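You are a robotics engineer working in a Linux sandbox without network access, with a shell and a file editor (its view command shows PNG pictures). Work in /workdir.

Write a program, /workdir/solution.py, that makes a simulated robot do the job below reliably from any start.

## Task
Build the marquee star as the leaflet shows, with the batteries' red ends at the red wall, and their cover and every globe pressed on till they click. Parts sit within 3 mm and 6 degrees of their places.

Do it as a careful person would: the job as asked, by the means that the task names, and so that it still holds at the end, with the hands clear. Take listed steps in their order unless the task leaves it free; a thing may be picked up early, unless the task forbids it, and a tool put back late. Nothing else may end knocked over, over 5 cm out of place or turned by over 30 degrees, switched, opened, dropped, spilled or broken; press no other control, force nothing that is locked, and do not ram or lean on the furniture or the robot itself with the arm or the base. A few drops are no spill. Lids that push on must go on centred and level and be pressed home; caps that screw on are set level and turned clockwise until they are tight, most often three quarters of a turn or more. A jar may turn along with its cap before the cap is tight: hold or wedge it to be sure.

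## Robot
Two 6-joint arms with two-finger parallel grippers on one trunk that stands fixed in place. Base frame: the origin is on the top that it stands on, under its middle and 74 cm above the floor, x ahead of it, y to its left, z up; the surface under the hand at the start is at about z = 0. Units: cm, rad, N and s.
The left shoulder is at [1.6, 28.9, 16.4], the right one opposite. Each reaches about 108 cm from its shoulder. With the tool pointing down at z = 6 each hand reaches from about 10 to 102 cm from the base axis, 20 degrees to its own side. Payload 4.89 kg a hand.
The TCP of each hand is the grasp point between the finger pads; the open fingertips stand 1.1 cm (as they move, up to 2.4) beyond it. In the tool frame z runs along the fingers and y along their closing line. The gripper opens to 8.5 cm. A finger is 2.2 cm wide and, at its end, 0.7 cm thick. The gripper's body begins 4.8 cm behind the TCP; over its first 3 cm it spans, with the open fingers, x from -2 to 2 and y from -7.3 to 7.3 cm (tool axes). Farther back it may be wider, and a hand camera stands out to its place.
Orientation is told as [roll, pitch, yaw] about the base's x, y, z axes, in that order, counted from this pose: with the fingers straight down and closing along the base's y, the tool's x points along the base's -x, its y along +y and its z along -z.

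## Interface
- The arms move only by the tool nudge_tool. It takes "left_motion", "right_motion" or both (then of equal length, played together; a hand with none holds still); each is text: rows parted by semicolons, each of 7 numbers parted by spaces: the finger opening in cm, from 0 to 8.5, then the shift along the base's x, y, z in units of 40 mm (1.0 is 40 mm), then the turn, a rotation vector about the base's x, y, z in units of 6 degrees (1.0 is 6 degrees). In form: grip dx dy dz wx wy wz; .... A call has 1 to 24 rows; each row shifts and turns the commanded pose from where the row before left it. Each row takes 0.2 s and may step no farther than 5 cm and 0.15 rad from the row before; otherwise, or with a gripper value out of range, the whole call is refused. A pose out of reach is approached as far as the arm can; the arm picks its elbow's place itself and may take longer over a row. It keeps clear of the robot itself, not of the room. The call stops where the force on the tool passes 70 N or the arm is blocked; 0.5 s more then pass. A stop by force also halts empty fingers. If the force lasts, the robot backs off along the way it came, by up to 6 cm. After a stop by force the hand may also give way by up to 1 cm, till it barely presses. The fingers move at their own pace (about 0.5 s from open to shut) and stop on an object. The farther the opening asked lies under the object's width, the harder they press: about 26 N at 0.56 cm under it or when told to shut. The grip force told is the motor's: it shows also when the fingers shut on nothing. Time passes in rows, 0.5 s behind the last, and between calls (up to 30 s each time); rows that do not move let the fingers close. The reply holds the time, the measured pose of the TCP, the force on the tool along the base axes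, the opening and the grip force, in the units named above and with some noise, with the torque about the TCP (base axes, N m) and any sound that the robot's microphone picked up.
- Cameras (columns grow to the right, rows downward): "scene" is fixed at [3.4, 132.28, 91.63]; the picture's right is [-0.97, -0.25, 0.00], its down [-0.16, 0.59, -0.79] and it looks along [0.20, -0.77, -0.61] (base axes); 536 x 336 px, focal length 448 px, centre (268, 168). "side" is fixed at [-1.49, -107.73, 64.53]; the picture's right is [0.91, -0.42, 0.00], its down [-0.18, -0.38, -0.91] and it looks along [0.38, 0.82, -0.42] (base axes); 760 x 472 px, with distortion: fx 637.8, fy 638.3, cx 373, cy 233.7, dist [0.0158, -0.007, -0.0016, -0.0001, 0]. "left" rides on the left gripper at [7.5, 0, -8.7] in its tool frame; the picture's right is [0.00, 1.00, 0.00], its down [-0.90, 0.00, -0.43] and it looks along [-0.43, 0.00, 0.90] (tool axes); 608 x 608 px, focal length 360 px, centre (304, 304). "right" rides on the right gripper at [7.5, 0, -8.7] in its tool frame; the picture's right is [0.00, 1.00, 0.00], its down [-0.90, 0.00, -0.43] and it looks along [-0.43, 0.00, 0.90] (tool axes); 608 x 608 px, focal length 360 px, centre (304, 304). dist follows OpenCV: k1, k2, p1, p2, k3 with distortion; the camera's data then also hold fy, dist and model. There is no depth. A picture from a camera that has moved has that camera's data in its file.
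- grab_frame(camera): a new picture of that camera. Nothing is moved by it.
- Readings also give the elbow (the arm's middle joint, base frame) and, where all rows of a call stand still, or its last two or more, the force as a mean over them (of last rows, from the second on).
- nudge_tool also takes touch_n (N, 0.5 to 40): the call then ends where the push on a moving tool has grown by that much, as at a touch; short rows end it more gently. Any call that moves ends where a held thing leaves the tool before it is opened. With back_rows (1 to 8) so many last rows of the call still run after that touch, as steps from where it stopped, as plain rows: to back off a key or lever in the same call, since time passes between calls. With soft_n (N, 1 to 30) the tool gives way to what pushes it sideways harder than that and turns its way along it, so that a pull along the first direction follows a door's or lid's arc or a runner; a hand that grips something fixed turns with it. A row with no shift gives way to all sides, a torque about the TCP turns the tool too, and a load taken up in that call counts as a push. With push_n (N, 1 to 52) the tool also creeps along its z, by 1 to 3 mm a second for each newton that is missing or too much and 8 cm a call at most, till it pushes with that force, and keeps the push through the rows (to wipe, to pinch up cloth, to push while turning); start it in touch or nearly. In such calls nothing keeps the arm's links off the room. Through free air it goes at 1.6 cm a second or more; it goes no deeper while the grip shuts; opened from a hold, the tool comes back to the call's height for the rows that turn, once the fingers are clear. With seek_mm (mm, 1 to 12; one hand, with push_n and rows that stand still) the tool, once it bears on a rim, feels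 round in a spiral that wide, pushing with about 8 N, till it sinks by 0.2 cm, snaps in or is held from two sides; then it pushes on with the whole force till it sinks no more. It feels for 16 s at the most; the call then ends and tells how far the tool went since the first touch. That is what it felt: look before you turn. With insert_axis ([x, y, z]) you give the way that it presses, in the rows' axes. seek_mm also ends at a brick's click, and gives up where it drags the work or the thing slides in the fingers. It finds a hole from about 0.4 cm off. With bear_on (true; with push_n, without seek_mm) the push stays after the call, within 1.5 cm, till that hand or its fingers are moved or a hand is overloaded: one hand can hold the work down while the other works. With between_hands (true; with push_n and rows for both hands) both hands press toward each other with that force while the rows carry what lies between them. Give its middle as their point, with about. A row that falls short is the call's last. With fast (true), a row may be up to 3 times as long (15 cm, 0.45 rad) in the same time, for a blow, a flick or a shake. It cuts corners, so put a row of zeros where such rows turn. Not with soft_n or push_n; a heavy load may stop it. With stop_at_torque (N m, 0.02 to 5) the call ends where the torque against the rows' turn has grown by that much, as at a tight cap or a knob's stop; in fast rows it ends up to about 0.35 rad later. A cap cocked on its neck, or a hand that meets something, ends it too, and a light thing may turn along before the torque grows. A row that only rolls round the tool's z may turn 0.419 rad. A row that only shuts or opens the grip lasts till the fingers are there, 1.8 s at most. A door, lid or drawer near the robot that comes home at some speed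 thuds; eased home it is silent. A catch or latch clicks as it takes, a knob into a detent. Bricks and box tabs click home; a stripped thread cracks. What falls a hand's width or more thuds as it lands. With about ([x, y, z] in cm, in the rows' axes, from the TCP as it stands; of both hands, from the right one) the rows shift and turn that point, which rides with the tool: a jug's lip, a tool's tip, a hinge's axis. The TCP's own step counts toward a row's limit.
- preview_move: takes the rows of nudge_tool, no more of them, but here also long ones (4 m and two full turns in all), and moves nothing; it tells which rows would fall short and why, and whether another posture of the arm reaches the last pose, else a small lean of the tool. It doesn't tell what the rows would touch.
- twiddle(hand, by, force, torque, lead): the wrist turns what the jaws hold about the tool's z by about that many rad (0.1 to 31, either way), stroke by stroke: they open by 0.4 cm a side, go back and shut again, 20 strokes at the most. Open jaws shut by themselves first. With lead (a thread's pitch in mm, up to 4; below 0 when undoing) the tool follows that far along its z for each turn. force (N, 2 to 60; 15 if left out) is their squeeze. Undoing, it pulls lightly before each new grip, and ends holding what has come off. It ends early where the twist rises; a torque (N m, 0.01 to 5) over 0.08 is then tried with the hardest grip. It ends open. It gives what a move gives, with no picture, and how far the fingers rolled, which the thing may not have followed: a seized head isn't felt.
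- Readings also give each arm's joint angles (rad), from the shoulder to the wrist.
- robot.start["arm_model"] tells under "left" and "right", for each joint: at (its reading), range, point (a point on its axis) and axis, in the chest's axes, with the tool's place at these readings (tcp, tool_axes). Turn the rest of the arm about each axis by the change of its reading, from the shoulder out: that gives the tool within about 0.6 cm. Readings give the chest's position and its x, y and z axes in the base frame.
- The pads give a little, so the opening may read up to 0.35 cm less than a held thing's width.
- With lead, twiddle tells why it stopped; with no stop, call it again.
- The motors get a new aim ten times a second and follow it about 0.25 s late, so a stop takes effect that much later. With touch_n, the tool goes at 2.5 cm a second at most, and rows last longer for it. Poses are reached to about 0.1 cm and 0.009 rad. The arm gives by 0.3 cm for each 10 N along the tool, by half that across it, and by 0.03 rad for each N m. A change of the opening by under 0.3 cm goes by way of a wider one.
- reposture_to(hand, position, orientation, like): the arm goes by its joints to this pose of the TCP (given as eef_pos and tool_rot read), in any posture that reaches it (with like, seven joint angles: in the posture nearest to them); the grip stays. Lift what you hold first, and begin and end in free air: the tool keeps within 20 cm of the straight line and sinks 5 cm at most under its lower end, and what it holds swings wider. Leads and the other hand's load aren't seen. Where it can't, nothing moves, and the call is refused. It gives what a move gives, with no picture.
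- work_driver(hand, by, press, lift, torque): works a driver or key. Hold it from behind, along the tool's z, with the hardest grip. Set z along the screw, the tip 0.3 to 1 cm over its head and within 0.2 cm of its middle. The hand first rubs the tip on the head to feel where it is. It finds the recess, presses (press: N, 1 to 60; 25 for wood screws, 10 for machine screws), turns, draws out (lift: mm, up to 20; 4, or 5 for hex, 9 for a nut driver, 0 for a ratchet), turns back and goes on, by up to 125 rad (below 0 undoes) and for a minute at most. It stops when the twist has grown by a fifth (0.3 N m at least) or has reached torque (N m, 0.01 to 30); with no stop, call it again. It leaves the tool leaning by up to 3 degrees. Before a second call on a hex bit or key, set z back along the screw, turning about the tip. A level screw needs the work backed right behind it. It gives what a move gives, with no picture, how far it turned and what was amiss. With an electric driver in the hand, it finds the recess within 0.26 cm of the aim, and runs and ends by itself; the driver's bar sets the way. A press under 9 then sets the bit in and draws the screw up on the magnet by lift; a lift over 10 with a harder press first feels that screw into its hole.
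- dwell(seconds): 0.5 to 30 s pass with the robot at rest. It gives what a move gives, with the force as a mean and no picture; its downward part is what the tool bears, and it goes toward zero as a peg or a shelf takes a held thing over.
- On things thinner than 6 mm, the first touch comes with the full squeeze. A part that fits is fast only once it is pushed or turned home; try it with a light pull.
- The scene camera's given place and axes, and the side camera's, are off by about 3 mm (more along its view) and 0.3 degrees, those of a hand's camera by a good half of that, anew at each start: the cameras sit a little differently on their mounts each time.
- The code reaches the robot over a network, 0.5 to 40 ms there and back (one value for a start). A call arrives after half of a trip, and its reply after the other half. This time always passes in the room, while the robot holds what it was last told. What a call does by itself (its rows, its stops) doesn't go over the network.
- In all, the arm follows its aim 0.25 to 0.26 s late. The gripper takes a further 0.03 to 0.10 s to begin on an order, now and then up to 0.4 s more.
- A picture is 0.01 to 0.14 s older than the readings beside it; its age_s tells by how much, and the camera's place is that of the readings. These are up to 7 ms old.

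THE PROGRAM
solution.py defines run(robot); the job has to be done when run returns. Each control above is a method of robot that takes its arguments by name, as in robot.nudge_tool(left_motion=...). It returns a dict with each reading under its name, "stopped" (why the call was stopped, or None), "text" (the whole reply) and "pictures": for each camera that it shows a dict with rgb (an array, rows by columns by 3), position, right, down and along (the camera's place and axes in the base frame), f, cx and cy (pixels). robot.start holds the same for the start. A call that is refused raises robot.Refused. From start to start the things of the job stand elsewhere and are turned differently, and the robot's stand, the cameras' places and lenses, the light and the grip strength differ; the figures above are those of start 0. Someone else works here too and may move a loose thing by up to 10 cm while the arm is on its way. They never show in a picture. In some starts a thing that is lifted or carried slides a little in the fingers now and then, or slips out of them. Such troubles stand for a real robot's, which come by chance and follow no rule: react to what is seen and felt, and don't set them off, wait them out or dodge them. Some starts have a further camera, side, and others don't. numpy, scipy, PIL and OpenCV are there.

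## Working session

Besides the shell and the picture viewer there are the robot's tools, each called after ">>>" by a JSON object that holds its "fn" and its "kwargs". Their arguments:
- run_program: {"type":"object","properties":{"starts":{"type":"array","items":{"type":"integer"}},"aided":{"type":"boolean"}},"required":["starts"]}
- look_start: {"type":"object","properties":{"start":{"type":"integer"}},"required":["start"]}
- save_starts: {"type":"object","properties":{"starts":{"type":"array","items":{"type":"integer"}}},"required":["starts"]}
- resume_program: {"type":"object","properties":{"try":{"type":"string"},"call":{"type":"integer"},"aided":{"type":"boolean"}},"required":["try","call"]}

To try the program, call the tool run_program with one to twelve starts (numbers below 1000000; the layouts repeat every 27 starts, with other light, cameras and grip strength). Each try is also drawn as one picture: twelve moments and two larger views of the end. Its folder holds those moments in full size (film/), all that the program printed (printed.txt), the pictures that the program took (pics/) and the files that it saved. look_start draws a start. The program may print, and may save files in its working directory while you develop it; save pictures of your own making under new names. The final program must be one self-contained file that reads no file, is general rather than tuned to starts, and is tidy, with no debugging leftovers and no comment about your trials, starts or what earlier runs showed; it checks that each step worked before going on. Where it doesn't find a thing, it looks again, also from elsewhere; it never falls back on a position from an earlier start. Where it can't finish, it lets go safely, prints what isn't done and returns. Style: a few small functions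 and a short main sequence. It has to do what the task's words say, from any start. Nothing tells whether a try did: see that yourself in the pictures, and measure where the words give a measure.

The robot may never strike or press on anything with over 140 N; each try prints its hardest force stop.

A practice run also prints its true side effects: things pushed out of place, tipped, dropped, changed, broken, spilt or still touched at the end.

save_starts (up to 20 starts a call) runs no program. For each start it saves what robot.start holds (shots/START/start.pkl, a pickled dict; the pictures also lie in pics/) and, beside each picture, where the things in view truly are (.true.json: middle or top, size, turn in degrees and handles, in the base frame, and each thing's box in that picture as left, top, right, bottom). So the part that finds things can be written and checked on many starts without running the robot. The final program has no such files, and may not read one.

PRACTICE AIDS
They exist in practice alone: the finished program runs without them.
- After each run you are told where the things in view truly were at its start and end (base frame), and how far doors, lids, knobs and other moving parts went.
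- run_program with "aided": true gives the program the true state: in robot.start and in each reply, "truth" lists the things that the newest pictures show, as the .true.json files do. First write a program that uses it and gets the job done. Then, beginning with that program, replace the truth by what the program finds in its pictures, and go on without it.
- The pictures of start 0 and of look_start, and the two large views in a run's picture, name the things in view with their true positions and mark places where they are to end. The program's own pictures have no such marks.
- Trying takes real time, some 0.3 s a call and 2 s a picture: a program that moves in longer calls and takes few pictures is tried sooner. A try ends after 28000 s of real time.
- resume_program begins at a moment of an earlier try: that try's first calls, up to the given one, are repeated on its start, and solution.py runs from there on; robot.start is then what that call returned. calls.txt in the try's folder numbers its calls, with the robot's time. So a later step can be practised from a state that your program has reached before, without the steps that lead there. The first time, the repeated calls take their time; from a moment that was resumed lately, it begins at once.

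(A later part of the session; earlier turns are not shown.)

```bash
cd /workdir && cat src/a_head.py src/b_arm.py
```

```text
"""Builds the marquee star: batteries, cover, face, white globes, pink globes.

Lengths are in cm, angles in rad. A pose is [x, y, z, yaw, pitch, roll]; that of a thing
may lack the roll. The right hand fits the small parts and the left hand the face.
Everything is found with the two hand cameras.
"""
import contextlib
import copy
import itertools
import re
from dataclasses import dataclass, replace

import cv2
import numpy as np
from scipy import ndimage
from scipy.optimize import least_squares
from scipy.spatial import KDTree
from scipy.spatial.transform import Rotation

deg = np.radians
PI = np.pi


# ---------------------------------------------------------------- geometry

def wrap(angle, period=2 * PI):
    return (angle + period / 2) % period - period / 2


def heading(angle):
    return np.stack([np.cos(angle), np.sin(angle)], -1)


def bearing(vector):
    return np.arctan2(vector[1], vector[0])


def gap(a, b):
    """The distance between two places, seen from above."""
    return np.linalg.norm(np.asarray(a)[..., :2] - np.asarray(b)[..., :2], axis=-1)


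def turned(yaw, pitch=0.0, roll=0.0):
    (cy, cp, cr), (sy, sp, sr) = np.cos([yaw, pitch, roll]), np.sin([yaw, pitch, roll])
    unrolled = np.array([[cy * cp, -sy, cy * sp], [sy * cp, cy, sy * sp], [-sp, 0, cp]])
    return unrolled @ [[1, 0, 0], [0, cr, -sr], [0, sr, cr]]


def slant(direction):
    """The angle between a direction and the z axis."""
    return np.arctan2(np.hypot(*direction[:2]), direction[2])


def tool_axes(pose):
    return turned(*pose[3:]) * [-1, 1, -1]


def placed(points, pose):
    """Points of a thing's own frame in the base frame."""
    return np.asarray(points) @ turned(*pose[3:]).T + pose[:3]


def composed(own, pose):
    """A pose given in a thing's own frame, in the base frame."""
    return np.r_[placed(own[:3], pose), Rotation.from_matrix(turned(*pose[3:]) @ turned(*own[3:])).as_euler('ZYX')]


def at_height(pose, z):
    return np.r_[pose[:2], z, pose[3:]]


def backed(pose, distance):
    """The pose, moved back along the fingers."""
    return np.r_[placed([0, 0, distance], pose), pose[3:]]


def star_corners(tip, notch):
    return np.c_[heading(np.arange(10) * PI / 5) * np.tile([tip, notch], 5)[:, None], np.zeros(10)]


def box_corners(length, width, heights=(0,)):
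    return np.array([[x * length / 2, y * width / 2, z] for z in heights
                     for x, y in ((1, 1), (-1, 1), (-1, -1), (1, -1))])


def circle(radius, z=0.0, count=32):
    return np.c_[radius * heading(np.arange(count) * 2 * PI / count), np.full(count, z)]


def along_edges(corners, spacing):
    """Points along a closed polygon, and the direction of its edge at each."""
    edges = np.roll(corners, -1, 0) - corners
    ends = np.cumsum(np.linalg.norm(edges, axis=1))
    way = np.arange(spacing / 2, ends[-1], spacing)
    index = np.searchsorted(ends, way)
    unit = edges[index] / np.linalg.norm(edges[index], axis=1)[:, None]
    return corners[index] + edges[index] - unit * (ends[index] - way)[:, None], unit


def spheres(points, radius):
    return np.c_[points, np.full(len(points), radius)]


# ---------------------------------------------------------------- the robot and the kit

BASES = {'left': np.array([6.0, 42.0]), 'right': np.array([6.0, -42.0])}
ARM_OFFSET, WRIST_LINK, WRIST_HEIGHT, HOUSING, FINGERTIP = 13.3, 10.0, 24.2, 7.5, 2.35
GIVE = 0.03  # cm that the arm yields for each newton
TOUCH, FIRM, HARD = 4, 10, 17  # pushes, in N
SURVEY_HEIGHT, CARRY_HEIGHT, HAND_ROOM = 32.0, 12.0, 11.0
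PARKING = {'left': (-26, 68), 'right': (38, -56)}
# Where each hand looks at the table from: x, y, and its turn and lean in degrees
STATIONS = {'left': [(48, 25, 0, 0), (36, 25, 0, 15), (50, 52, 0, 0), (42, 60, 0, 20)],
            'right': [(52, -40, 0, 0), (40, -44, 15, 20), (32, -18, 20, 20), (22, -2, -30, 20),
                      (36, 12, -50, 15), (48, -12, -20, 0)]}

LEAFLET_SIZE, SLOPE = np.array([19.3, 42.0, 26.5]), deg(63)
RIM, BALL, NECK_END, LYING = 4.72, 1.3, 2.05, deg(73)
RIM_OUTSIDE, RIM_INSIDE, FACE = star_corners(15.48, 7.9), star_corners(14.62, 7.465), star_corners(14.43, 7.36)
LEDS = star_corners(10.27, 5.18)
BATTERY, BAND = np.vstack([circle(0.735, end) for end in (-2.44, 2.44)])[:, ::-1], circle(0.725, 1.33)[:, ::-1]
COVER, TAB = box_corners(5.9, 5.2, (-0.25, 0)), box_corners(3.4, 1.17, (0.8,))
NECK = np.vstack([circle(0.7, -1), circle(0.7, -NECK_END)])


@dataclass
class Kind:
    """How a kind of part is handled. Its origin is the middle of its plate's top, of its ball or of its axis."""
    rest: float  # the origin's height when it stands on the table
    grip: float  # the height of the gripped point over the origin
    room: float  # the room for the fingertips under that point
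    widths: tuple  # between the pads: in the proper grip, and crosswise
    turns: int  # in how many turns it fits its place
    entry: float  # a part that touches higher than this over its seat has missed the opening
    clicks: bool
    solid: np.ndarray  # spheres that fill it
    slack: float = 0.0  # how far from its middle it can be lifted
    dip: float = 0.0  # how much deeper the fingertips feel for its plate, so as to take all of a low tab
    carry: float = CARRY_HEIGHT  # the hand's height on the way with it

    @property
    def radius(self):
        return max(gap(self.solid, [0, 0]) + self.solid[:, 3])


GLOBE = Kind(2.05, 0, 1.3, (2.5, 3.35), 24, 0.35, True, np.array([[0, 0, 0, BALL], [0, 0, -1.4, 0.7]]))
KINDS = {
    'battery': Kind(0.725, 0, 0.7, (1.45, 4.9), 1, 1.05, True,
                    spheres(np.outer(np.arange(-2, 3), [0.9, 0, 0]), 0.75), slack=1.4),
    'cover': Kind(0.3, 0.4, 0.45, (1.17, 3.4), 2, 0.6, True,
                  np.r_[spheres(along_edges(COVER[4:], 0.5)[0], 0.1), spheres(box_corners(2.6, 0.4), 0.8)],
                  dip=0.6, carry=8.6),
    'face': Kind(0.4, 0.65, 0.7, (3.4, 3.4), 5, 0.25, False,
                 np.r_[spheres(along_edges(FACE, 0.7)[0], 0.1), [[0, 0, 0, 2]]]),
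    'white globe': GLOBE, 'pink globe': GLOBE}
BODY = np.r_[spheres(along_edges(star_corners(15.05, 7.7), 0.5)[0] + [0, 0, RIM - 0.3], 0.35),
             spheres(LEDS + [0, 0, 3], 0.85), spheres(LEDS + [0, 0, 4.4], 0.3),
             spheres(np.mgrid[-2.4:2.5:0.4, -2.8:2.9:5.6, 2.2:2.3].reshape(3, -1).T, 0.25)]


@dataclass(eq=False)
class Part:
    """A battery's yaw points to its red end; a lying globe has a pitch, and its neck points away from its yaw."""
    name: str
    pose: np.ndarray
    quality: float = 1.0
    raised: bool = False  # whether it lies on something else than the table

    @property
    def tumbled(self):
        """A cover that is not flat on the table can lie any way up."""
        return self.raised and self.name == 'cover'


# The leaflet's steps, in the body's frame: x points to a tip, and the red wall lies toward -y
STEPS = [Part('battery', np.array([-1.345, 0, 1.7, -PI / 2, 0])),
         Part('battery', np.array([1.345, 0, 1.7, -PI / 2, 0])),
         Part('cover', np.array([0, 0, 2.75, PI / 2, 0])),
         Part('face', np.array([0, 0, 4.0, 0, 0])),
         *[Part('white globe', np.r_[led[:2], 6.0, 0, 0]) for led in LEDS[1::2]],
         *[Part('pink globe', np.r_[led[:2], 6.0, 0, 0]) for led in LEDS[0::2]]]


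class Trouble(Exception):
    """An attempt has failed."""


# ---------------------------------------------------------------- moving

def fingertip(opening):
    """How far the fingers end beyond the TCP."""
    return FINGERTIP - 0.025 * (opening - 1.4) ** 2


@dataclass
class Hold:
    """How a part sits between the fingers."""
    name: str
    width: float
    offset: np.ndarray  # its origin in the tool's frame
    turn: float  # its yaw less the hand's
    lean: tuple  # the hand's pitch and roll when it is put down
    rest: float  # the height of its origin when it is put down
    ready: bool = False  # whether it can be fitted in this grip

    @property
    def least_width(self):
        """The width between the pads if the part swings round there."""
        return min(self.width, KINDS[self.name].widths[0])

    @property
    def carry(self):
        """The hand's height on the way. A part that is gripped askew hangs lower, and needs more."""
        sag = KINDS[self.name].radius * np.sin(np.hypot(*self.lean)) + max(0, self.offset[2] - FINGERTIP)
        return KINDS[self.name].carry if self.ready else CARRY_HEIGHT + sag

    def hand_pose(self, origin, yaw):
        """The hand's pose that brings the part to this place and yaw."""
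        pose = np.r_[origin, yaw - self.turn, self.lean]
        return np.r_[origin - tool_axes(pose) @ self.offset, pose[3:]]


class Arm:
    """One arm. It keeps count of the commanded pose (aim, aim_axes), from which all rows start."""

    def __init__(self, robot, side):
        self.robot, self.side, self.base, self.camera = robot, side, BASES[side], Camera()
        self.read(robot.start)
        self.grip, self.hold, self.clicked = 8.5, None, False
        self.aim, self.aim_axes = self.measured(), self.axes
        self.bumps = []  # where the wrist was when the arm met something unseen

    def read(self, reply):
        self.pos = np.array(reply[self.side + '_eef_pos'], float)
        self.axes = Rotation.from_euler('xyz', reply[self.side + '_tool_rot']).as_matrix() * [-1, 1, -1]
        self.opening, self.push = reply[self.side + '_opening'], reply[self.side + '_contact_force'][2]

    def measured(self):
        return self.wound(np.r_[self.pos, Rotation.from_matrix(self.axes * [-1, 1, -1]).as_euler('ZYX')])

    def look(self):
        return View(self.robot.grab_frame(camera=self.side)['pictures'][self.side], self.camera, self.opening)

    def wrist(self, pose):
        return backed(pose, WRIST_HEIGHT)[:2] - self.base

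    def twist(self, pose):
        """How far the last joint is from the middle of its range at this pose."""
        skew = np.arcsin(min(1.0, ARM_OFFSET / np.linalg.norm(self.wrist(pose))))
        return pose[3] - bearing(self.wrist(pose)) - np.sign(self.base[1]) * skew

    def wound(self, pose):
        """The same pose, with the yaw that lies within the last joint's range."""
        twist = self.twist(pose)
        return pose + [0, 0, 0, wrap(twist) - twist, 0, 0]

    def at_ease(self, pose):
        barred = np.hypot(*pose[4:]) > 0.3 and any(gap(self.wrist(pose), bump) < 12 for bump in self.bumps)
        return abs(wrap(self.twist(pose))) < 2.8 and np.linalg.norm(self.wrist(pose)) > 21 and not barred

    def housings(self, pose):
        """The middles of the joints' housings, from the wrist to the forearm's end."""
        plane = np.r_[backed(pose, WRIST_HEIGHT)[:3], pose[3] - self.twist(pose)]
        outward, _, up = turned(*pose[3:])[:, 2] @ turned(plane[3])
        link = WRIST_LINK * np.array([-up, 0, outward]) / np.hypot(up, outward)
        return placed([0 * link, link, link + [0, np.sign(self.base[1]) * ARM_OFFSET, 0]], plane)

    def station(self, x, y, turn=0, lean=0, z=SURVEY_HEIGHT):
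        """The pose at this place whose yaw is so many degrees from the middle of the last joint's range."""
        return np.array([x, y, z, deg(turn) - self.twist(np.array([x, y, z, 0, 0])), deg(lean), 0])

    def rows(self, poses):
        """The rows that lead from the commanded pose through these poses."""
        rows, pos, axes = [], self.aim[:3], self.aim_axes
        for pose in poses:
            turn = Rotation.from_matrix(tool_axes(pose) @ axes.T).as_rotvec() / deg(6)
            rows.append(' '.join('%.5f' % v for v in [self.grip, *(pose[:3] - pos) / 4, *turn]))
            pos, axes = pose[:3], tool_axes(pose)
        return {self.side + '_motion': '; '.join(rows)}

    def reaches(self, poses):
        try:
            return 'every row is in reach' in self.robot.preview_move(**self.rows(poses))['text']
        except self.robot.Refused:
            return False

    def send(self, poses, **options):
        """Makes one call, and tells whether it ran to its end."""
        try:
            reply = self.robot.nudge_tool(**self.rows(poses), **options)
        except self.robot.Refused as refusal:
            raise Trouble(f'a move was refused ({refusal})') from refusal
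        self.read(reply)
        for sound in re.findall('snap|pop', reply['text'].partition('heard:')[2]):
            self.clicked = sound == 'snap'
        if 'leant on' in reply['text']:
            self.bumps.append(self.wrist(self.measured()))
        short = 'out of reach' in reply['text']
        end = np.array(poses[-1], float)
        if reply['stopped']:
            way = np.concatenate([np.linspace(a, b, 20) for a, b in zip([self.aim, *poses], poses)])
            end = min(way, key=lambda p: np.linalg.norm(p[:3] - self.pos) + np.linalg.norm(tool_axes(p) - self.axes))
        self.aim, self.aim_axes = end, tool_axes(end)
        if short or 'is now the measured one' in reply['text']:
            self.aim, self.aim_axes = self.measured(), self.axes
        if self.hold and self.opening < self.hold.least_width - 0.6:
            name, self.hold = self.hold.name, None
            raise Trouble(f'the {name} left the fingers')
        return not (short or reply['stopped'])

    def move(self, *poses, step=3.0, rest=0, **options):
        """Goes through the poses in rows of at most step cm, and then rests for some rows."""
        way = [self.aim]
        for pose in poses:
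            change = pose - way[-1]
            count = max(1, np.linalg.norm(change[:3]) / step, np.linalg.norm(change[3:]) / 0.12)
            way += list(np.linspace(way[-1], pose, int(np.ceil(count)) + 1)[1:])
        way = way[1:] + way[-1:] * rest
        if not all(self.send(way[i:i + 24], **options) for i in range(0, len(way), 24)):
            return False
        if rest:
            error = self.pos - self.aim[:3]
            self.aim[:3] += error * np.where(abs(error) > 0.2, 0.8, 0.1)
        return True

    def trim(self):
        """Counts half of the hand's drift to the commanded pose, so that the next row makes up for it."""
        drift = Rotation.from_matrix(self.axes @ self.aim_axes.T).as_rotvec()
        self.aim_axes = Rotation.from_rotvec(drift / 2).as_matrix() @ self.aim_axes
        self.aim[:2] = (self.aim[:2] + self.pos[:2]) / 2

        self.grip = opening
        self.send([self.aim])

    def let_go(self):
        """Takes off most of the push, and opens the fingers a little."""
        if self.push > 2 * TOUCH:
            self.move(backed(self.aim, GIVE * (self.push - TOUCH)))
        self.hold = None
        self.set_grip(self.opening + (0.6 if self.opening < 2 else 1.0))

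    def withdraw(self):
        """Goes back along the fingers, and up to the height for travelling."""
        height = self.hold.carry if self.hold else CARRY_HEIGHT
        if self.aim[2] < height - 0.5:
            clear = backed(self.aim, np.clip(9 - self.aim[2], 0, 5))
            self.move(clear, at_height(clear, height), step=1.5)

    def route(self, goal, leaflet):
        """Poses that lead to goal. The hand swings round its base upright, well away from the robot and the leaflet."""
        if gap(self.aim, goal) < 4 and np.linalg.norm(goal[3:] - self.aim[3:]) < 0.5:
            return [goal]
        ends = [(gap(pose, self.base), bearing(pose[:2] - self.base)) for pose in (self.aim, goal)]
        radius, angle = np.linspace(*ends, 9).T
        way = np.linspace(self.aim, goal, 9)
        way[:, :2] = self.base + np.clip(radius, 32, 78)[:, None] * heading(angle)
        way[:, 2], way[:, 4:] = max(self.aim[2], goal[2], self.hold.carry if self.hold else CARRY_HEIGHT), 0
        way[:, :2] *= np.maximum(1, 20 / gap(way, [0, 0]))[:, None]
        if leaflet and way[0, 2] < SURVEY_HEIGHT - 1:
            way = leaflet.way_round(way, max(HAND_ROOM, KINDS[self.hold.name].radius + 3 if self.hold else 0))
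        return [*way, goal]

    def travel(self, goal, leaflet):
        self.withdraw()
        if not self.move(*self.route(goal, leaflet), step=4, rest=2):
            raise Trouble(f'the {self.side} hand was stopped on its way')
```

```bash
cd /workdir && cat src/c_vision.py src/d_find.py
```

```text
# ---------------------------------------------------------------- seeing

CELL = 0.25
GRID = np.mgrid[-10:82:CELL, -66:86:CELL].transpose(1, 2, 0)
BRIGHT, TEALNESS = np.array([0.33, 0.34, 0.33]), np.array([-1.0, 1.0, 0.0])
CONTRAST = np.array([[0.3, 1.2, 0], [0.3, -1.2, -1.2], [0.3, 0, 1.2]])
# Colours, as the logarithms of purple over green and of red over blue, counted from the mat's
MAT, PINK, GREY, WOOD, RED, GREEN, TEAL, HIDDEN = range(8)
TINTS = [(MAT, 0, 0), (PINK, 0.14, 0.23), (PINK, -0.02, 0.17), (GREY, -0.22, 0.09), (GREY, -0.22, 0.02),
         (WOOD, -0.28, 0.37), (RED, 0.25, 0.5), (RED, 0.02, 0.45), (GREEN, -0.58, 0.04), (TEAL, -0.48, -0.2)]


class Camera:
    """What is learnt about a hand camera: how it sits on its mount, and how it shows the mat."""

    def __init__(self):
        self.mount, self.calibrated = np.zeros(6), False
        self.mat, self.brightness = np.array([0.2, -0.06]), 250


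class View:
    """One picture of a hand camera, with a colour label for each pixel."""

    def __init__(self, picture, camera, opening):
        self.camera, self.rgb = camera, picture['rgb'].astype(np.float32)
        self.f, self.middle = picture['f'], np.array([picture['cx'], picture['cy']]) - 0.5
        self.given = np.array(picture['position']), np.array([picture[k] for k in ('right', 'down', 'along')])
        self.set_mount(camera.mount)
        red, green, blue = np.log(cv2.GaussianBlur(self.rgb, (0, 0), 0.8) + 3).transpose(2, 0, 1)
        tint = np.dstack([(red + blue) / 2 - green, (red - blue) / 2])
        purple = (abs(tint - camera.mat) < [0.11, 0.13]).all(2)
        if purple.mean() > 0.1:
            camera.mat, camera.brightness = np.median(tint[purple], axis=0), np.median(self.rgb[purple].sum(1))
        self.brightness = camera.brightness
        misses = [((tint - np.float32(camera.mat + shift)) ** 2).sum(2) for _, *shift in TINTS]
        self.painted = np.uint8([label for label, *_ in TINTS])[np.argmin(misses, 0)]
        self.glare = (self.rgb[..., 0] > 230) & np.isin(self.painted, (MAT, GREY))
        self.painted[self.glare] = GREY
        self.colour = self.painted.copy()
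        inner = 12.7 * opening - 6
        finger = np.array([[inner, 323], [inner + 70, 328], [inner + 110, 395], [310, 415], [310, 610],
                           [0, 610], [0, 515], [inner, 515]])
        for side in (-1, 1):
            self.hide(finger * [side, 1] + [self.middle[0], 0])

    def hide(self, polygon):
        cv2.fillPoly(self.colour, [np.int32(polygon)], HIDDEN)

    def only(self, *colours):
        """The same view, bright in these colours and black elsewhere."""
        view = copy.copy(self)
        view.rgb = np.float32(100 * ndimage.binary_dilation(np.isin(self.painted, colours)))[..., None].repeat(3, 2)
        return view

    def dim(self, limit):
        """The same view, in which grey counts as the mat where it is over limit times as bright as that."""
        view = copy.copy(self)
        light = (self.colour == GREY) & (self.rgb.sum(2) > limit * self.brightness)
        view.colour = np.uint8(np.where(light, MAT, self.colour))
        return view

    def set_mount(self, mount):
        position, axes = self.given
        self.eye, self.axes = position + mount[:3] @ axes, cv2.Rodrigues(mount[3:])[0] @ axes

    def pixel(self, points):
        seen = (points - self.eye) @ self.axes.T
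        return self.middle + self.f * seen[..., :2] / np.maximum(seen[..., 2:], 0.1)

    def on_level(self, point, z):
        """Where the line of sight through a point meets the level z."""
        return self.eye + (point - self.eye) * (z - self.eye[2]) / (point[..., 2:] - self.eye[2])

    def ray(self, pixels):
        return np.c_[(pixels - self.middle) / self.f, np.ones(len(pixels))] @ self.axes

    def colour_at(self, points):
        pixels = np.float32(self.pixel(np.atleast_3d(points.T).T).clip(-9, 9999))
        found = cv2.remap(self.colour, pixels, None, cv2.INTER_NEAREST, borderValue=HIDDEN)
        return found.reshape(points.shape[:-1])

    def share(self, points, *colours):
        return np.isin(self.colour_at(points), colours).mean()

    def apart(self, points, centre):
        """How far the line of sight through each of the points passes from centre."""
        sight = (points - self.eye) / np.linalg.norm(points - self.eye, axis=1)[:, None]
        return np.linalg.norm(np.cross(centre - self.eye, sight), axis=1)

    def faces(self, pose):
        """Whether the camera sees the upper side of a flat thing."""
        return (self.eye - pose[:3]) @ turned(*pose[3:])[:, 2] > 0

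    def from_above(self, z):
        return self.colour_at(np.dstack([GRID, np.full(GRID.shape[:2], z)]))

    def edges(self, points, tangents, reach, shade):
        """The best edge within reach pixels across each outline point: its place, normal and strength.

        With a shade (weights of red, green and blue), only edges count where it falls to the right."""
        at = self.pixel(points)
        along = self.pixel(points + 1e-3 * tangents) - at
        along /= np.linalg.norm(along, axis=1)[:, None] + 1e-12
        across = np.c_[-along[:, 1], along[:, 0]]
        steps = np.arange(-reach - 2, reach + 2.1, 0.25)
        line = at[:, None] + steps[:, None] * across[:, None]
        profile = sum(cv2.remap(self.rgb, np.float32(line + k * along[:, None]), None, cv2.INTER_LINEAR)
                      for k in (-1, 0, 1)) / 3
        slope = ndimage.gaussian_filter1d(profile, 3, axis=1, order=1) * 4
        slope = np.linalg.norm(slope @ CONTRAST, axis=2) if shade is None else -slope @ shade
        best = (slope * np.exp(-0.3 * (steps / reach) ** 2))[:, 7:-7].argmax(1) + 7
        before, peak, after = (slope[np.arange(len(at)), best + k] for k in (-1, 0, 1))
        shift = steps[best] + 0.25 * np.clip((before - after) / (2 * (before - 2 * peak + after) - 1e-9), -1, 1)
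        return at + shift[:, None] * across, across, np.where(abs(steps[best]) <= reach, peak, 0)


def rim_outline(view, pose):
    """Both edges of the body's rim, without the faint one above a wall that faces the camera."""
    outer, outer_way = along_edges(RIM_OUTSIDE, 0.4)
    inner, inner_way = along_edges(RIM_INSIDE, 0.4)
    eye = (view.eye - pose[:3]) @ turned(*pose[3:])
    sharp = np.cross(outer_way, eye - outer)[:, 2] > 0
    return np.vstack([outer[sharp], inner]), np.vstack([outer_way[sharp], -inner_way])


def face_outline(view, pose):
    return along_edges(FACE, 0.3)


def ball_outline(view, pose):
    sight = (view.eye - pose[:3]) @ turned(*pose[3:])
    sine, axes = BALL / np.linalg.norm(sight), turned(bearing(sight), slant(sight))
    return along_edges(circle(BALL * np.sqrt(1 - sine ** 2), BALL * sine, 96) @ axes.T, 0.08)


def hull_outline(corners, spacing=0.1):
    """The outline of a convex thing with these corners."""
    def outline(view, pose):
        hull = cv2.convexHull(np.float32(view.pixel(placed(corners, pose))), clockwise=True, returnPoints=False)
        return along_edges(corners[hull[:, 0]], spacing)
    return outline


def tab_outline(view, pose):
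    """The outline of the cover, with the top of its tab if that side faces the camera."""
    plate = hull_outline(COVER)(view, pose)
    return [np.vstack(both) for both in zip(plate, along_edges(TAB, 0.1))] if view.faces(pose) else plate


def battery_outline(view, pose):
    """The outline, and the upper part of the red band's edge."""
    hull, hull_way = hull_outline(BATTERY)(view, pose)
    band, band_way = along_edges(BAND, 0.06)
    upper = band[:, 2] > 0.4
    return np.vstack([hull, band[upper]]), np.vstack([hull_way, band_way[upper]])


def globe_outline(view, pose):
    """The outlines of the ball and of the neck, as far as each leaves the other free."""
    ball, ball_way = ball_outline(view, pose)
    neck, neck_way = hull_outline(NECK, 0.06)(view, pose)
    free = np.r_[view.apart(placed(ball, pose), placed([0, 0, -1.5], pose)) > 0.78,
                 view.apart(placed(neck, pose), pose[:3]) > BALL + 0.06]
    return np.vstack([ball, neck])[free], np.vstack([ball_way, neck_way])[free]


def fit(views, outline, guess, spread, reaches=(5, 3, 2), shade=None, mount=()):
    """Fits an outline to the pictures' edges; gives the pose and the share of the outline in sight that agrees.

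    spread tells how far each number may be off, 0 for a fixed one. Given spreads, the camera's mount is fitted too."""
    size, spread = len(guess), np.r_[spread, mount]
    start = np.r_[guess, views[0].camera.mount]
    free, values = np.flatnonzero(spread), start.copy()

    def misses(numbers):
        values[free] = numbers
        result = []
        for view, own, found, across in sightings:
            if len(mount):
                view.set_mount(values[size:])
            result.append(((view.pixel(placed(own, values[:size])) - found) * across).sum(1))
        miss = np.concatenate(result) / 0.5
        return np.r_[np.sign(miss) * np.sqrt(np.log1p(miss ** 2)), (numbers - start[free]) / spread[free]]

    for reach in reaches:
        sightings, count = [], 0
        for view in views:
            own, tangents = outline(view, values[:size])
            points = placed(own, values[:size])
            found, across, strength = view.edges(points, tangents @ turned(*values[3:size]).T, reach, shade)
            shown = view.colour_at(points) != HIDDEN
            keep = shown & (strength > 2.5)
            sightings.append((view, own[keep], found[keep], across[keep]))
            count += shown.sum()
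        best = least_squares(misses, values[free], method='lm', x_scale=spread[free], ftol=1e-4)
        agreeing = (abs(misses(best.x)[:-len(free)]) < 1.2).sum()
    views[0].camera.mount = values[size:]
    return values[:size], agreeing / max(count, 30)


def share_from_above(views, colours, z):
    """For each cell of the table, the share of the views of it that show one of the colours."""
    maps = np.array([view.from_above(z) for view in views])
    seen = (maps != HIDDEN).sum(0)
    return np.float32(np.where(seen, np.isin(maps, colours).sum(0) / np.maximum(seen, 1), 0.4))


def matches(image, corners, yaws, margin, least):
    """Places [x, y, yaw], best first, where the polygon is filled in the map and its margin is empty."""
    size = int((np.linalg.norm(corners, axis=1).max() + margin) / CELL) + 2
    scores = []
    for yaw in yaws:
        inside = np.zeros((2 * size + 1,) * 2, np.uint8)
        cv2.fillPoly(inside, [np.int32(np.round((corners @ turned(yaw).T)[:, 1::-1] / CELL + size))], 1)
        around = (ndimage.distance_transform_edt(1 - inside) * CELL <= margin) & (inside == 0)
        scores.append(cv2.filter2D(image, -1, np.float32(inside / inside.sum() - around / around.sum())))
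    best, which = np.max(scores, 0), np.argmax(scores, 0)
    peaks = np.argwhere((best == ndimage.maximum_filter(best, 9)) & (best > least))
    return [np.r_[GRID[i, j], yaws[which[i, j]]] for i, j in sorted(peaks, key=lambda p: -best[tuple(p)])]


# ---------------------------------------------------------------- finding

@dataclass
class Leaflet:
    """The leaflet's easel, and the room's wall behind it."""
    pose: np.ndarray  # the middle of its front edge on the table, and the direction in which it leans
    wall: float  # how far ahead of the robot the mat ends at the wall

    def own(self, points):
        return ((points[..., :2] - self.pose[:2]) @ turned(self.pose[3])[:2, :2]).T

    def covers(self, points):
        """Whether one of the points lies in or behind the easel."""
        x, y = self.own(points)
        return np.any((x > np.maximum(0, points[..., 2] / np.tan(SLOPE) - 3)) & (abs(y) < LEAFLET_SIZE[1] / 2 + 0.5))

    def pushed_off(self, point, margin=HAND_ROOM):
        """The nearest point with room for the hand before the easel, or with this margin to its side and the wall."""
        x, y = self.own(np.minimum(point, [self.wall - margin, np.inf]))
        half = LEAFLET_SIZE[1] / 2 + margin
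        if x > -HAND_ROOM and abs(y) < half:
            x, y = (-HAND_ROOM, y) if x + HAND_ROOM < half - abs(y) else (x, np.sign(y) * half)
        return placed([x, y, 0], self.pose)[:2]

    def way_round(self, poses, margin):
        """The poses, pushed off the easel, with one more where the way would cut its corner."""
        poses = np.array([np.r_[self.pushed_off(pose[:2], margin), pose[2:]] for pose in poses])
        half = LEAFLET_SIZE[1] / 2 + margin
        for index, pose in enumerate(poses):
            yield pose
            x, y = self.own(poses[index:index + 2])
            if x.max() > 0.1 - HAND_ROOM and abs(y).min() < half - 0.1:
                yield np.r_[placed([-HAND_ROOM, np.sign(y.sum()) * half, pose[2]], self.pose), pose[3:]]

    def solid(self):
        depth, width, height = LEAFLET_SIZE
        back, side, up = np.mgrid[0:depth:1.0, -width / 2:width / 2 + 0.1:1.0, 0:height:1.0]
        inside = up <= back * np.tan(SLOPE)
        shell = np.stack([back, side, up], -1)[inside & ~ndimage.binary_erosion(inside)]
        wall = np.mgrid[1:2, -90:110:2, 0:34:2].reshape(3, -1).T + [self.wall, 0, 0]
        return np.r_[spheres(placed(shell, self.pose), 0.5), spheres(wall, 1)]


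def find_leaflet(views):
    """The leaflet has a straight front edge with the mat beside both ends, and teal stars on the slope behind it."""
    mat = share_from_above(views, [MAT], 0)
    front = box_corners(8, LEAFLET_SIZE[1]) + [4, 0, 0]
    flanks = np.array([[x, side * (LEAFLET_SIZE[1] / 2 + y), 0] for x in (1, 2, 3) for y in (2, 3) for side in (-1, 1)])
    up, side = np.mgrid[1:10:0.5, -20:20:0.5].reshape(2, -1)
    for x, y, yaw in matches(np.float32(mat < 0.45), front, deg(np.arange(-40, 41, 2)), 2.5, 0.3):
        pose = np.array([x, y, 0, yaw, 0])
        on_mat = np.any([view.colour_at(placed(flanks, pose)) == MAT for view in views], axis=0).mean() > 0.7
        colours = np.array([view.colour_at(placed(np.c_[up / 2, side, up], pose)) for view in views])
        colours = colours[colours != HIDDEN]
        if on_mat and colours.size and np.isin(colours, [GREY, TEAL]).mean() > 0.8 and (colours == TEAL).mean() > 0.015:
            ending = ndimage.gaussian_filter1d(mat.mean(1), 3, order=1) * (GRID[:, 0, 0] > x + LEAFLET_SIZE[0] - 3)
            return Leaflet(np.r_[placed([-0.5, 0, 0], pose), yaw, 0], GRID[ending.argmin(), 0, 0])
    raise Trouble('the leaflet is not in sight')


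def stars(views, colour, z):
    """Rough poses of large stars of this colour, the best first."""
    found = matches(share_from_above(views, [colour], z), FACE, deg(np.arange(0, 72, 3)), 3, 0.45)
    return [np.array([x, y, z, yaw, 0]) for x, y, yaw in found]


def fit_rim(views, guess, reaches=(10, 5, 2), mount=()):
    return fit(views, rim_outline, at_height(guess, RIM), [0.5, 0.5, 0, 0.03, 0], reaches, BRIGHT, mount)


def red_wall_yaw(views, star):
    """Of the body's five turns, the one that has the red wall on its right; None if that is not in sight."""
    wall = np.array([[x, -2.8, z] for x in np.linspace(-2.2, 2.2, 12) for z in (1.8, 2.1, 2.39)])
    yaws = star[3] + np.arange(5) * 2 * PI / 5
    red = [sum(view.share(placed(wall, [*star[:2], 0, yaw, 0]), RED) for view in views) for yaw in yaws]
    return yaws[np.argmax(red)] if max(red) > 0.5 * len(views) else None


def globe_pose(view, centre, colours, floor):
    """Tells by its neck and its height whether a globe stands or lies, and which way."""
    spots = np.vstack([circle(r, z, 10) for r in (0.25, 0.55) for z in (-1.3, -1.6, -1.9)])
    flanks = np.array([[0, side, z] for side in (-1.05, 1.05) for z in (-1.3, -1.6, -1.9)] + [[0, 0, -2.8]])

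    def evidence(pose):
        neck = placed(spots, pose)
        shown = (2 * np.isin(view.colour_at(neck), colours) - 1)[view.apart(neck, centre) > BALL + 0.06].sum()
        return shown - (30 * view.share(placed(flanks, pose), *colours) + 5 if pose[4] else 0)

    yaws = deg(np.arange(0, 360, 4))
    scores = np.array([evidence(np.r_[centre, yaw, LYING]) for yaw in yaws])
    if scores.max() <= evidence(np.r_[centre, 0, 0]) + 50 * np.clip(centre[2] - floor - 1.65, -0.4, 0.4):
        return np.r_[centre, 0, 0]
    pose = np.r_[centre, bearing(np.exp((scores - scores.max()) / 5) @ heading(yaws)), LYING]
    return fit([view], globe_outline, pose, [0, 0, 0, 0.2, 0], (4, 2))[0]


def find_globes(view, raised):
    floor = 4 * raised
    pink = ndimage.binary_fill_holes(ndimage.binary_opening((view.colour == PINK) | view.glare, iterations=2))
    for mask in (pink, view.colour == GREY):
        depth = cv2.distanceTransform(np.uint8(mask), cv2.DIST_L2, 5)
        peaks, count = ndimage.label((depth == ndimage.maximum_filter(depth, 9)) & (depth > 5))
        for row, column in ndimage.center_of_mass(depth, peaks, range(1, count + 1)):
            ray = view.ray(np.array([[column, row]]))[0]
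            distance = view.f * BALL / (depth[round(row), round(column)] + 0.5)
            level = (floor + 2.2 - view.eye[2]) / min(ray[2], -1e-3)
            if not 0.7 < distance / level < 1.3 or level > 60:
                continue
            guess = np.r_[view.eye + ray * np.clip(distance, 0.7 * level, 1.05 * level), 0, 0]
            pose, quality = fit([view], ball_outline, guess, [3, 3, 3, 0, 0], (4, 2, 1.5))
            inside = pose[:3] + np.vstack([circle(r, 0, 16) for r in (0.5, 0.8, 1.1)]) @ view.axes
            around = pose[:3] + circle(1.7) @ view.axes
            name, colours = ('pink globe', [PINK, RED]) if view.share(inside, PINK) > 0.2 else ('white globe', [GREY])
            whole = view.share(inside, GREY, *colours) > 0.85 and view.share(around, HIDDEN) < 0.2
            if whole and quality > 0.65 and (pose[2] > 4.4) == raised:
                yield Part(name, globe_pose(view, pose[:3], colours, floor), quality, raised)


def fit_battery(view, guess, spread):
    """Fits a battery, roughly by its colours and then by its edges. It counts only with its band at the right end."""
    level = spread * np.r_[1, 1, 0, 1, 0]
    rough, _ = fit([view.only(GREEN, RED)], hull_outline(BATTERY), guess, level, (14, 7, 3), BRIGHT)
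    pose, quality = fit([view], battery_outline, rough, spread, (4, 2))
    body, band = (np.mgrid[a:b:0.1, -0.5:0.51:0.1, 0.5:0.6].reshape(3, -1).T for a, b in ((-2, 1), (1.6, 2.2)))
    return pose, quality * (min(view.share(placed(body, pose), GREEN), view.share(placed(band, pose), RED)) > 0.35)


def find_batteries(view, raised):
    labels, count = ndimage.label(ndimage.binary_closing(view.colour == GREEN))
    for label in np.flatnonzero(np.bincount(labels.flat)[1:] > 100) + 1:
        points = view.on_level(view.eye + view.ray(np.argwhere(labels == label)[:, ::-1]), 2.2 if raised else 0.725)
        middle, way = points.mean(0), np.linalg.eigh(np.cov(points.T))[1][:, 2]
        ends = [view.share(middle + np.linspace(1.6, 3.0, 8)[:, None] * sign * way, RED) for sign in (1, -1)]
        way = way * np.sign(ends[0] - ends[1])
        if max(ends) > 0.2 and 0.7 < np.std(points @ way) < 1.8:
            guess = np.r_[middle + 0.5 * way, bearing(way), 0]
            pose, quality = fit_battery(view, guess, [1, 1, raised, 0.2, 0.15 * raised])
            if quality > 0.5:
                yield Part('battery', np.r_[pose[:4], 0], quality, raised)


def find_covers(view, raised):
    """A cover that lies flat on the table. For any other, one picture is too little."""
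    grey = share_from_above([view.dim(1.3)], [GREY], 0.3)
    for x, y, yaw in [] if raised else matches(grey, COVER[4:], deg(np.arange(0, 180, 10)), 0.8, 0.5)[:3]:
        fits = [fit([view], hull_outline(COVER), [x, y, 0.3, yaw + turn, 0], [1, 1, 0.5, 0.2, 0], (8, 4, 2))
                for turn in (0, PI / 2)]
        pose, quality = max(fits, key=lambda result: result[1])
        plate = placed(along_edges(0.8 * COVER[4:], 0.3)[0], pose)
        if view.share(plate, HIDDEN) < 0.25 and view.share(plate, GREEN, RED) < 0.1 and quality > 0.87:
            yield Part('cover', pose, quality)


def darkness(views, points):
    """For groups of points in space, the share of the views in which each is dark grey. Near views count more."""
    dark, total = 0, 1 / 60 ** 2
    for view in views:
        colour, weight = view.colour_at(points), np.linalg.norm(points[:, :1] - view.eye, axis=2) ** -2
        dark, total = dark + weight * (colour == GREY), total + weight * (colour != HIDDEN)
    return dark / total


def dark_plates(views, points):
    """Poses, the best first, that make the cover's plate dark and its margin light. It searches from these points."""
    def rings(*scales):
        return np.vstack([along_edges(scale * COVER[4:], 1.0)[0] for scale in scales]) - [0, 0, 0.12]

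    def merits(guesses):
        axes = Rotation.from_quat(guesses[:, 3:]).inv().as_matrix()
        plate, margin = (darkness(views, own @ axes + guesses[:, None, :3]).mean(1)
                         for own in (rings(0.25, 0.55, 0.8, 0.94), rings(1.08, 1.25)))
        return plate ** 2 - 0.8 * margin

    views, random = [view.dim(limit) for view in views for limit in (0.65, 0.95)], np.random.default_rng(0)
    chance = darkness(views, points).ravel() ** 8 + 1e-9
    guesses = np.c_[random.choice(points.reshape(-1, 3), 12000, p=chance / chance.sum()),
                    Rotation.random(12000, random).as_quat()]
    for spread in np.geomspace(0.6, 0.08, 16):
        guesses = guesses[np.argsort(-merits(guesses))[:int(8 + 600 * spread ** 2)]]
        steps = random.normal(0, spread, (len(guesses), 24, 7)) * np.repeat([1, 0.2], [3, 4])
        steps[:, 0] = 0
        best = merits((guesses[:, None] + steps).reshape(-1, 7)).reshape(-1, 24).argmax(1)
        guesses += steps[np.arange(len(guesses)), best]
    return np.c_[guesses[:, :3], Rotation.from_quat(guesses[:, 3:]).as_euler('ZYX')]


def find_tumbled_cover(views, places):
    """A cover that lies near one of these places, any way up; it comes with the nearest view of it."""
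    cells = GRID[::2, ::2][np.min([gap(GRID[::2, ::2], place) for place in places], 0) < 15]
    points = np.stack([np.c_[cells, np.full(len(cells), z)] for z in np.arange(0.3, 6, 0.5)], 1)
    level = [np.r_[part.pose, 0] for view in views for part in find_covers(view, False)]
    fits = []
    for guess, turn, flip in itertools.product([*dark_plates(views, points), *level], (0, PI / 2), (0, PI)):
        near = sorted(views, key=lambda view: np.linalg.norm(view.eye - guess[:3]))
        near = [view for view in near if view.share(placed(COVER, guess), HIDDEN) < 0.5][:4]
        if len(near) > 1:
            guess = composed([0, 0, -0.25 * flip / PI, turn, 0, flip], guess)
            pose, quality = fit(near, tab_outline, guess, [0.5] * 3 + [0.2] * 3, (6, 3, 2))
            tab = along_edges(placed(TAB, pose), 0.1)
            proof = sum((view.edges(*tab, 1, None)[2] > 2.5).mean() - 0.2 for view in near if view.faces(pose))
            fits.append((quality + 0.7 * proof / len(near), quality, pose, near[0]))
    _, quality, pose, view = max(fits, key=lambda result: result[0], default=[0] * 4)
    if quality > 0.58:
        flat = pose[2] < 0.6 and turned(*pose[3:])[2, 2] > 0.98
        yield Part('cover', np.r_[pose[:4], 0] if flat else pose, quality, not flat), view


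def find_faces(view, raised):
    for guess in stars([view], TEAL, 4.4 if raised else 0.4)[:1]:
        spread = [1, 1, 0.5, 0.1, 0.1 * raised, 0.1 * raised]
        pose, quality = fit([view], face_outline, np.r_[guess, 0], spread, (10, 5, 2), TEALNESS)
        if quality > 0.7:
            yield Part('face', np.r_[pose[:4], 0], quality, raised)


# Each gives the parts that one picture shows: those on the table, or those that lie raised on something else
FINDERS = {'battery': find_batteries, 'cover': find_covers, 'face': find_faces,
           'white globe': find_globes, 'pink globe': find_globes}
```

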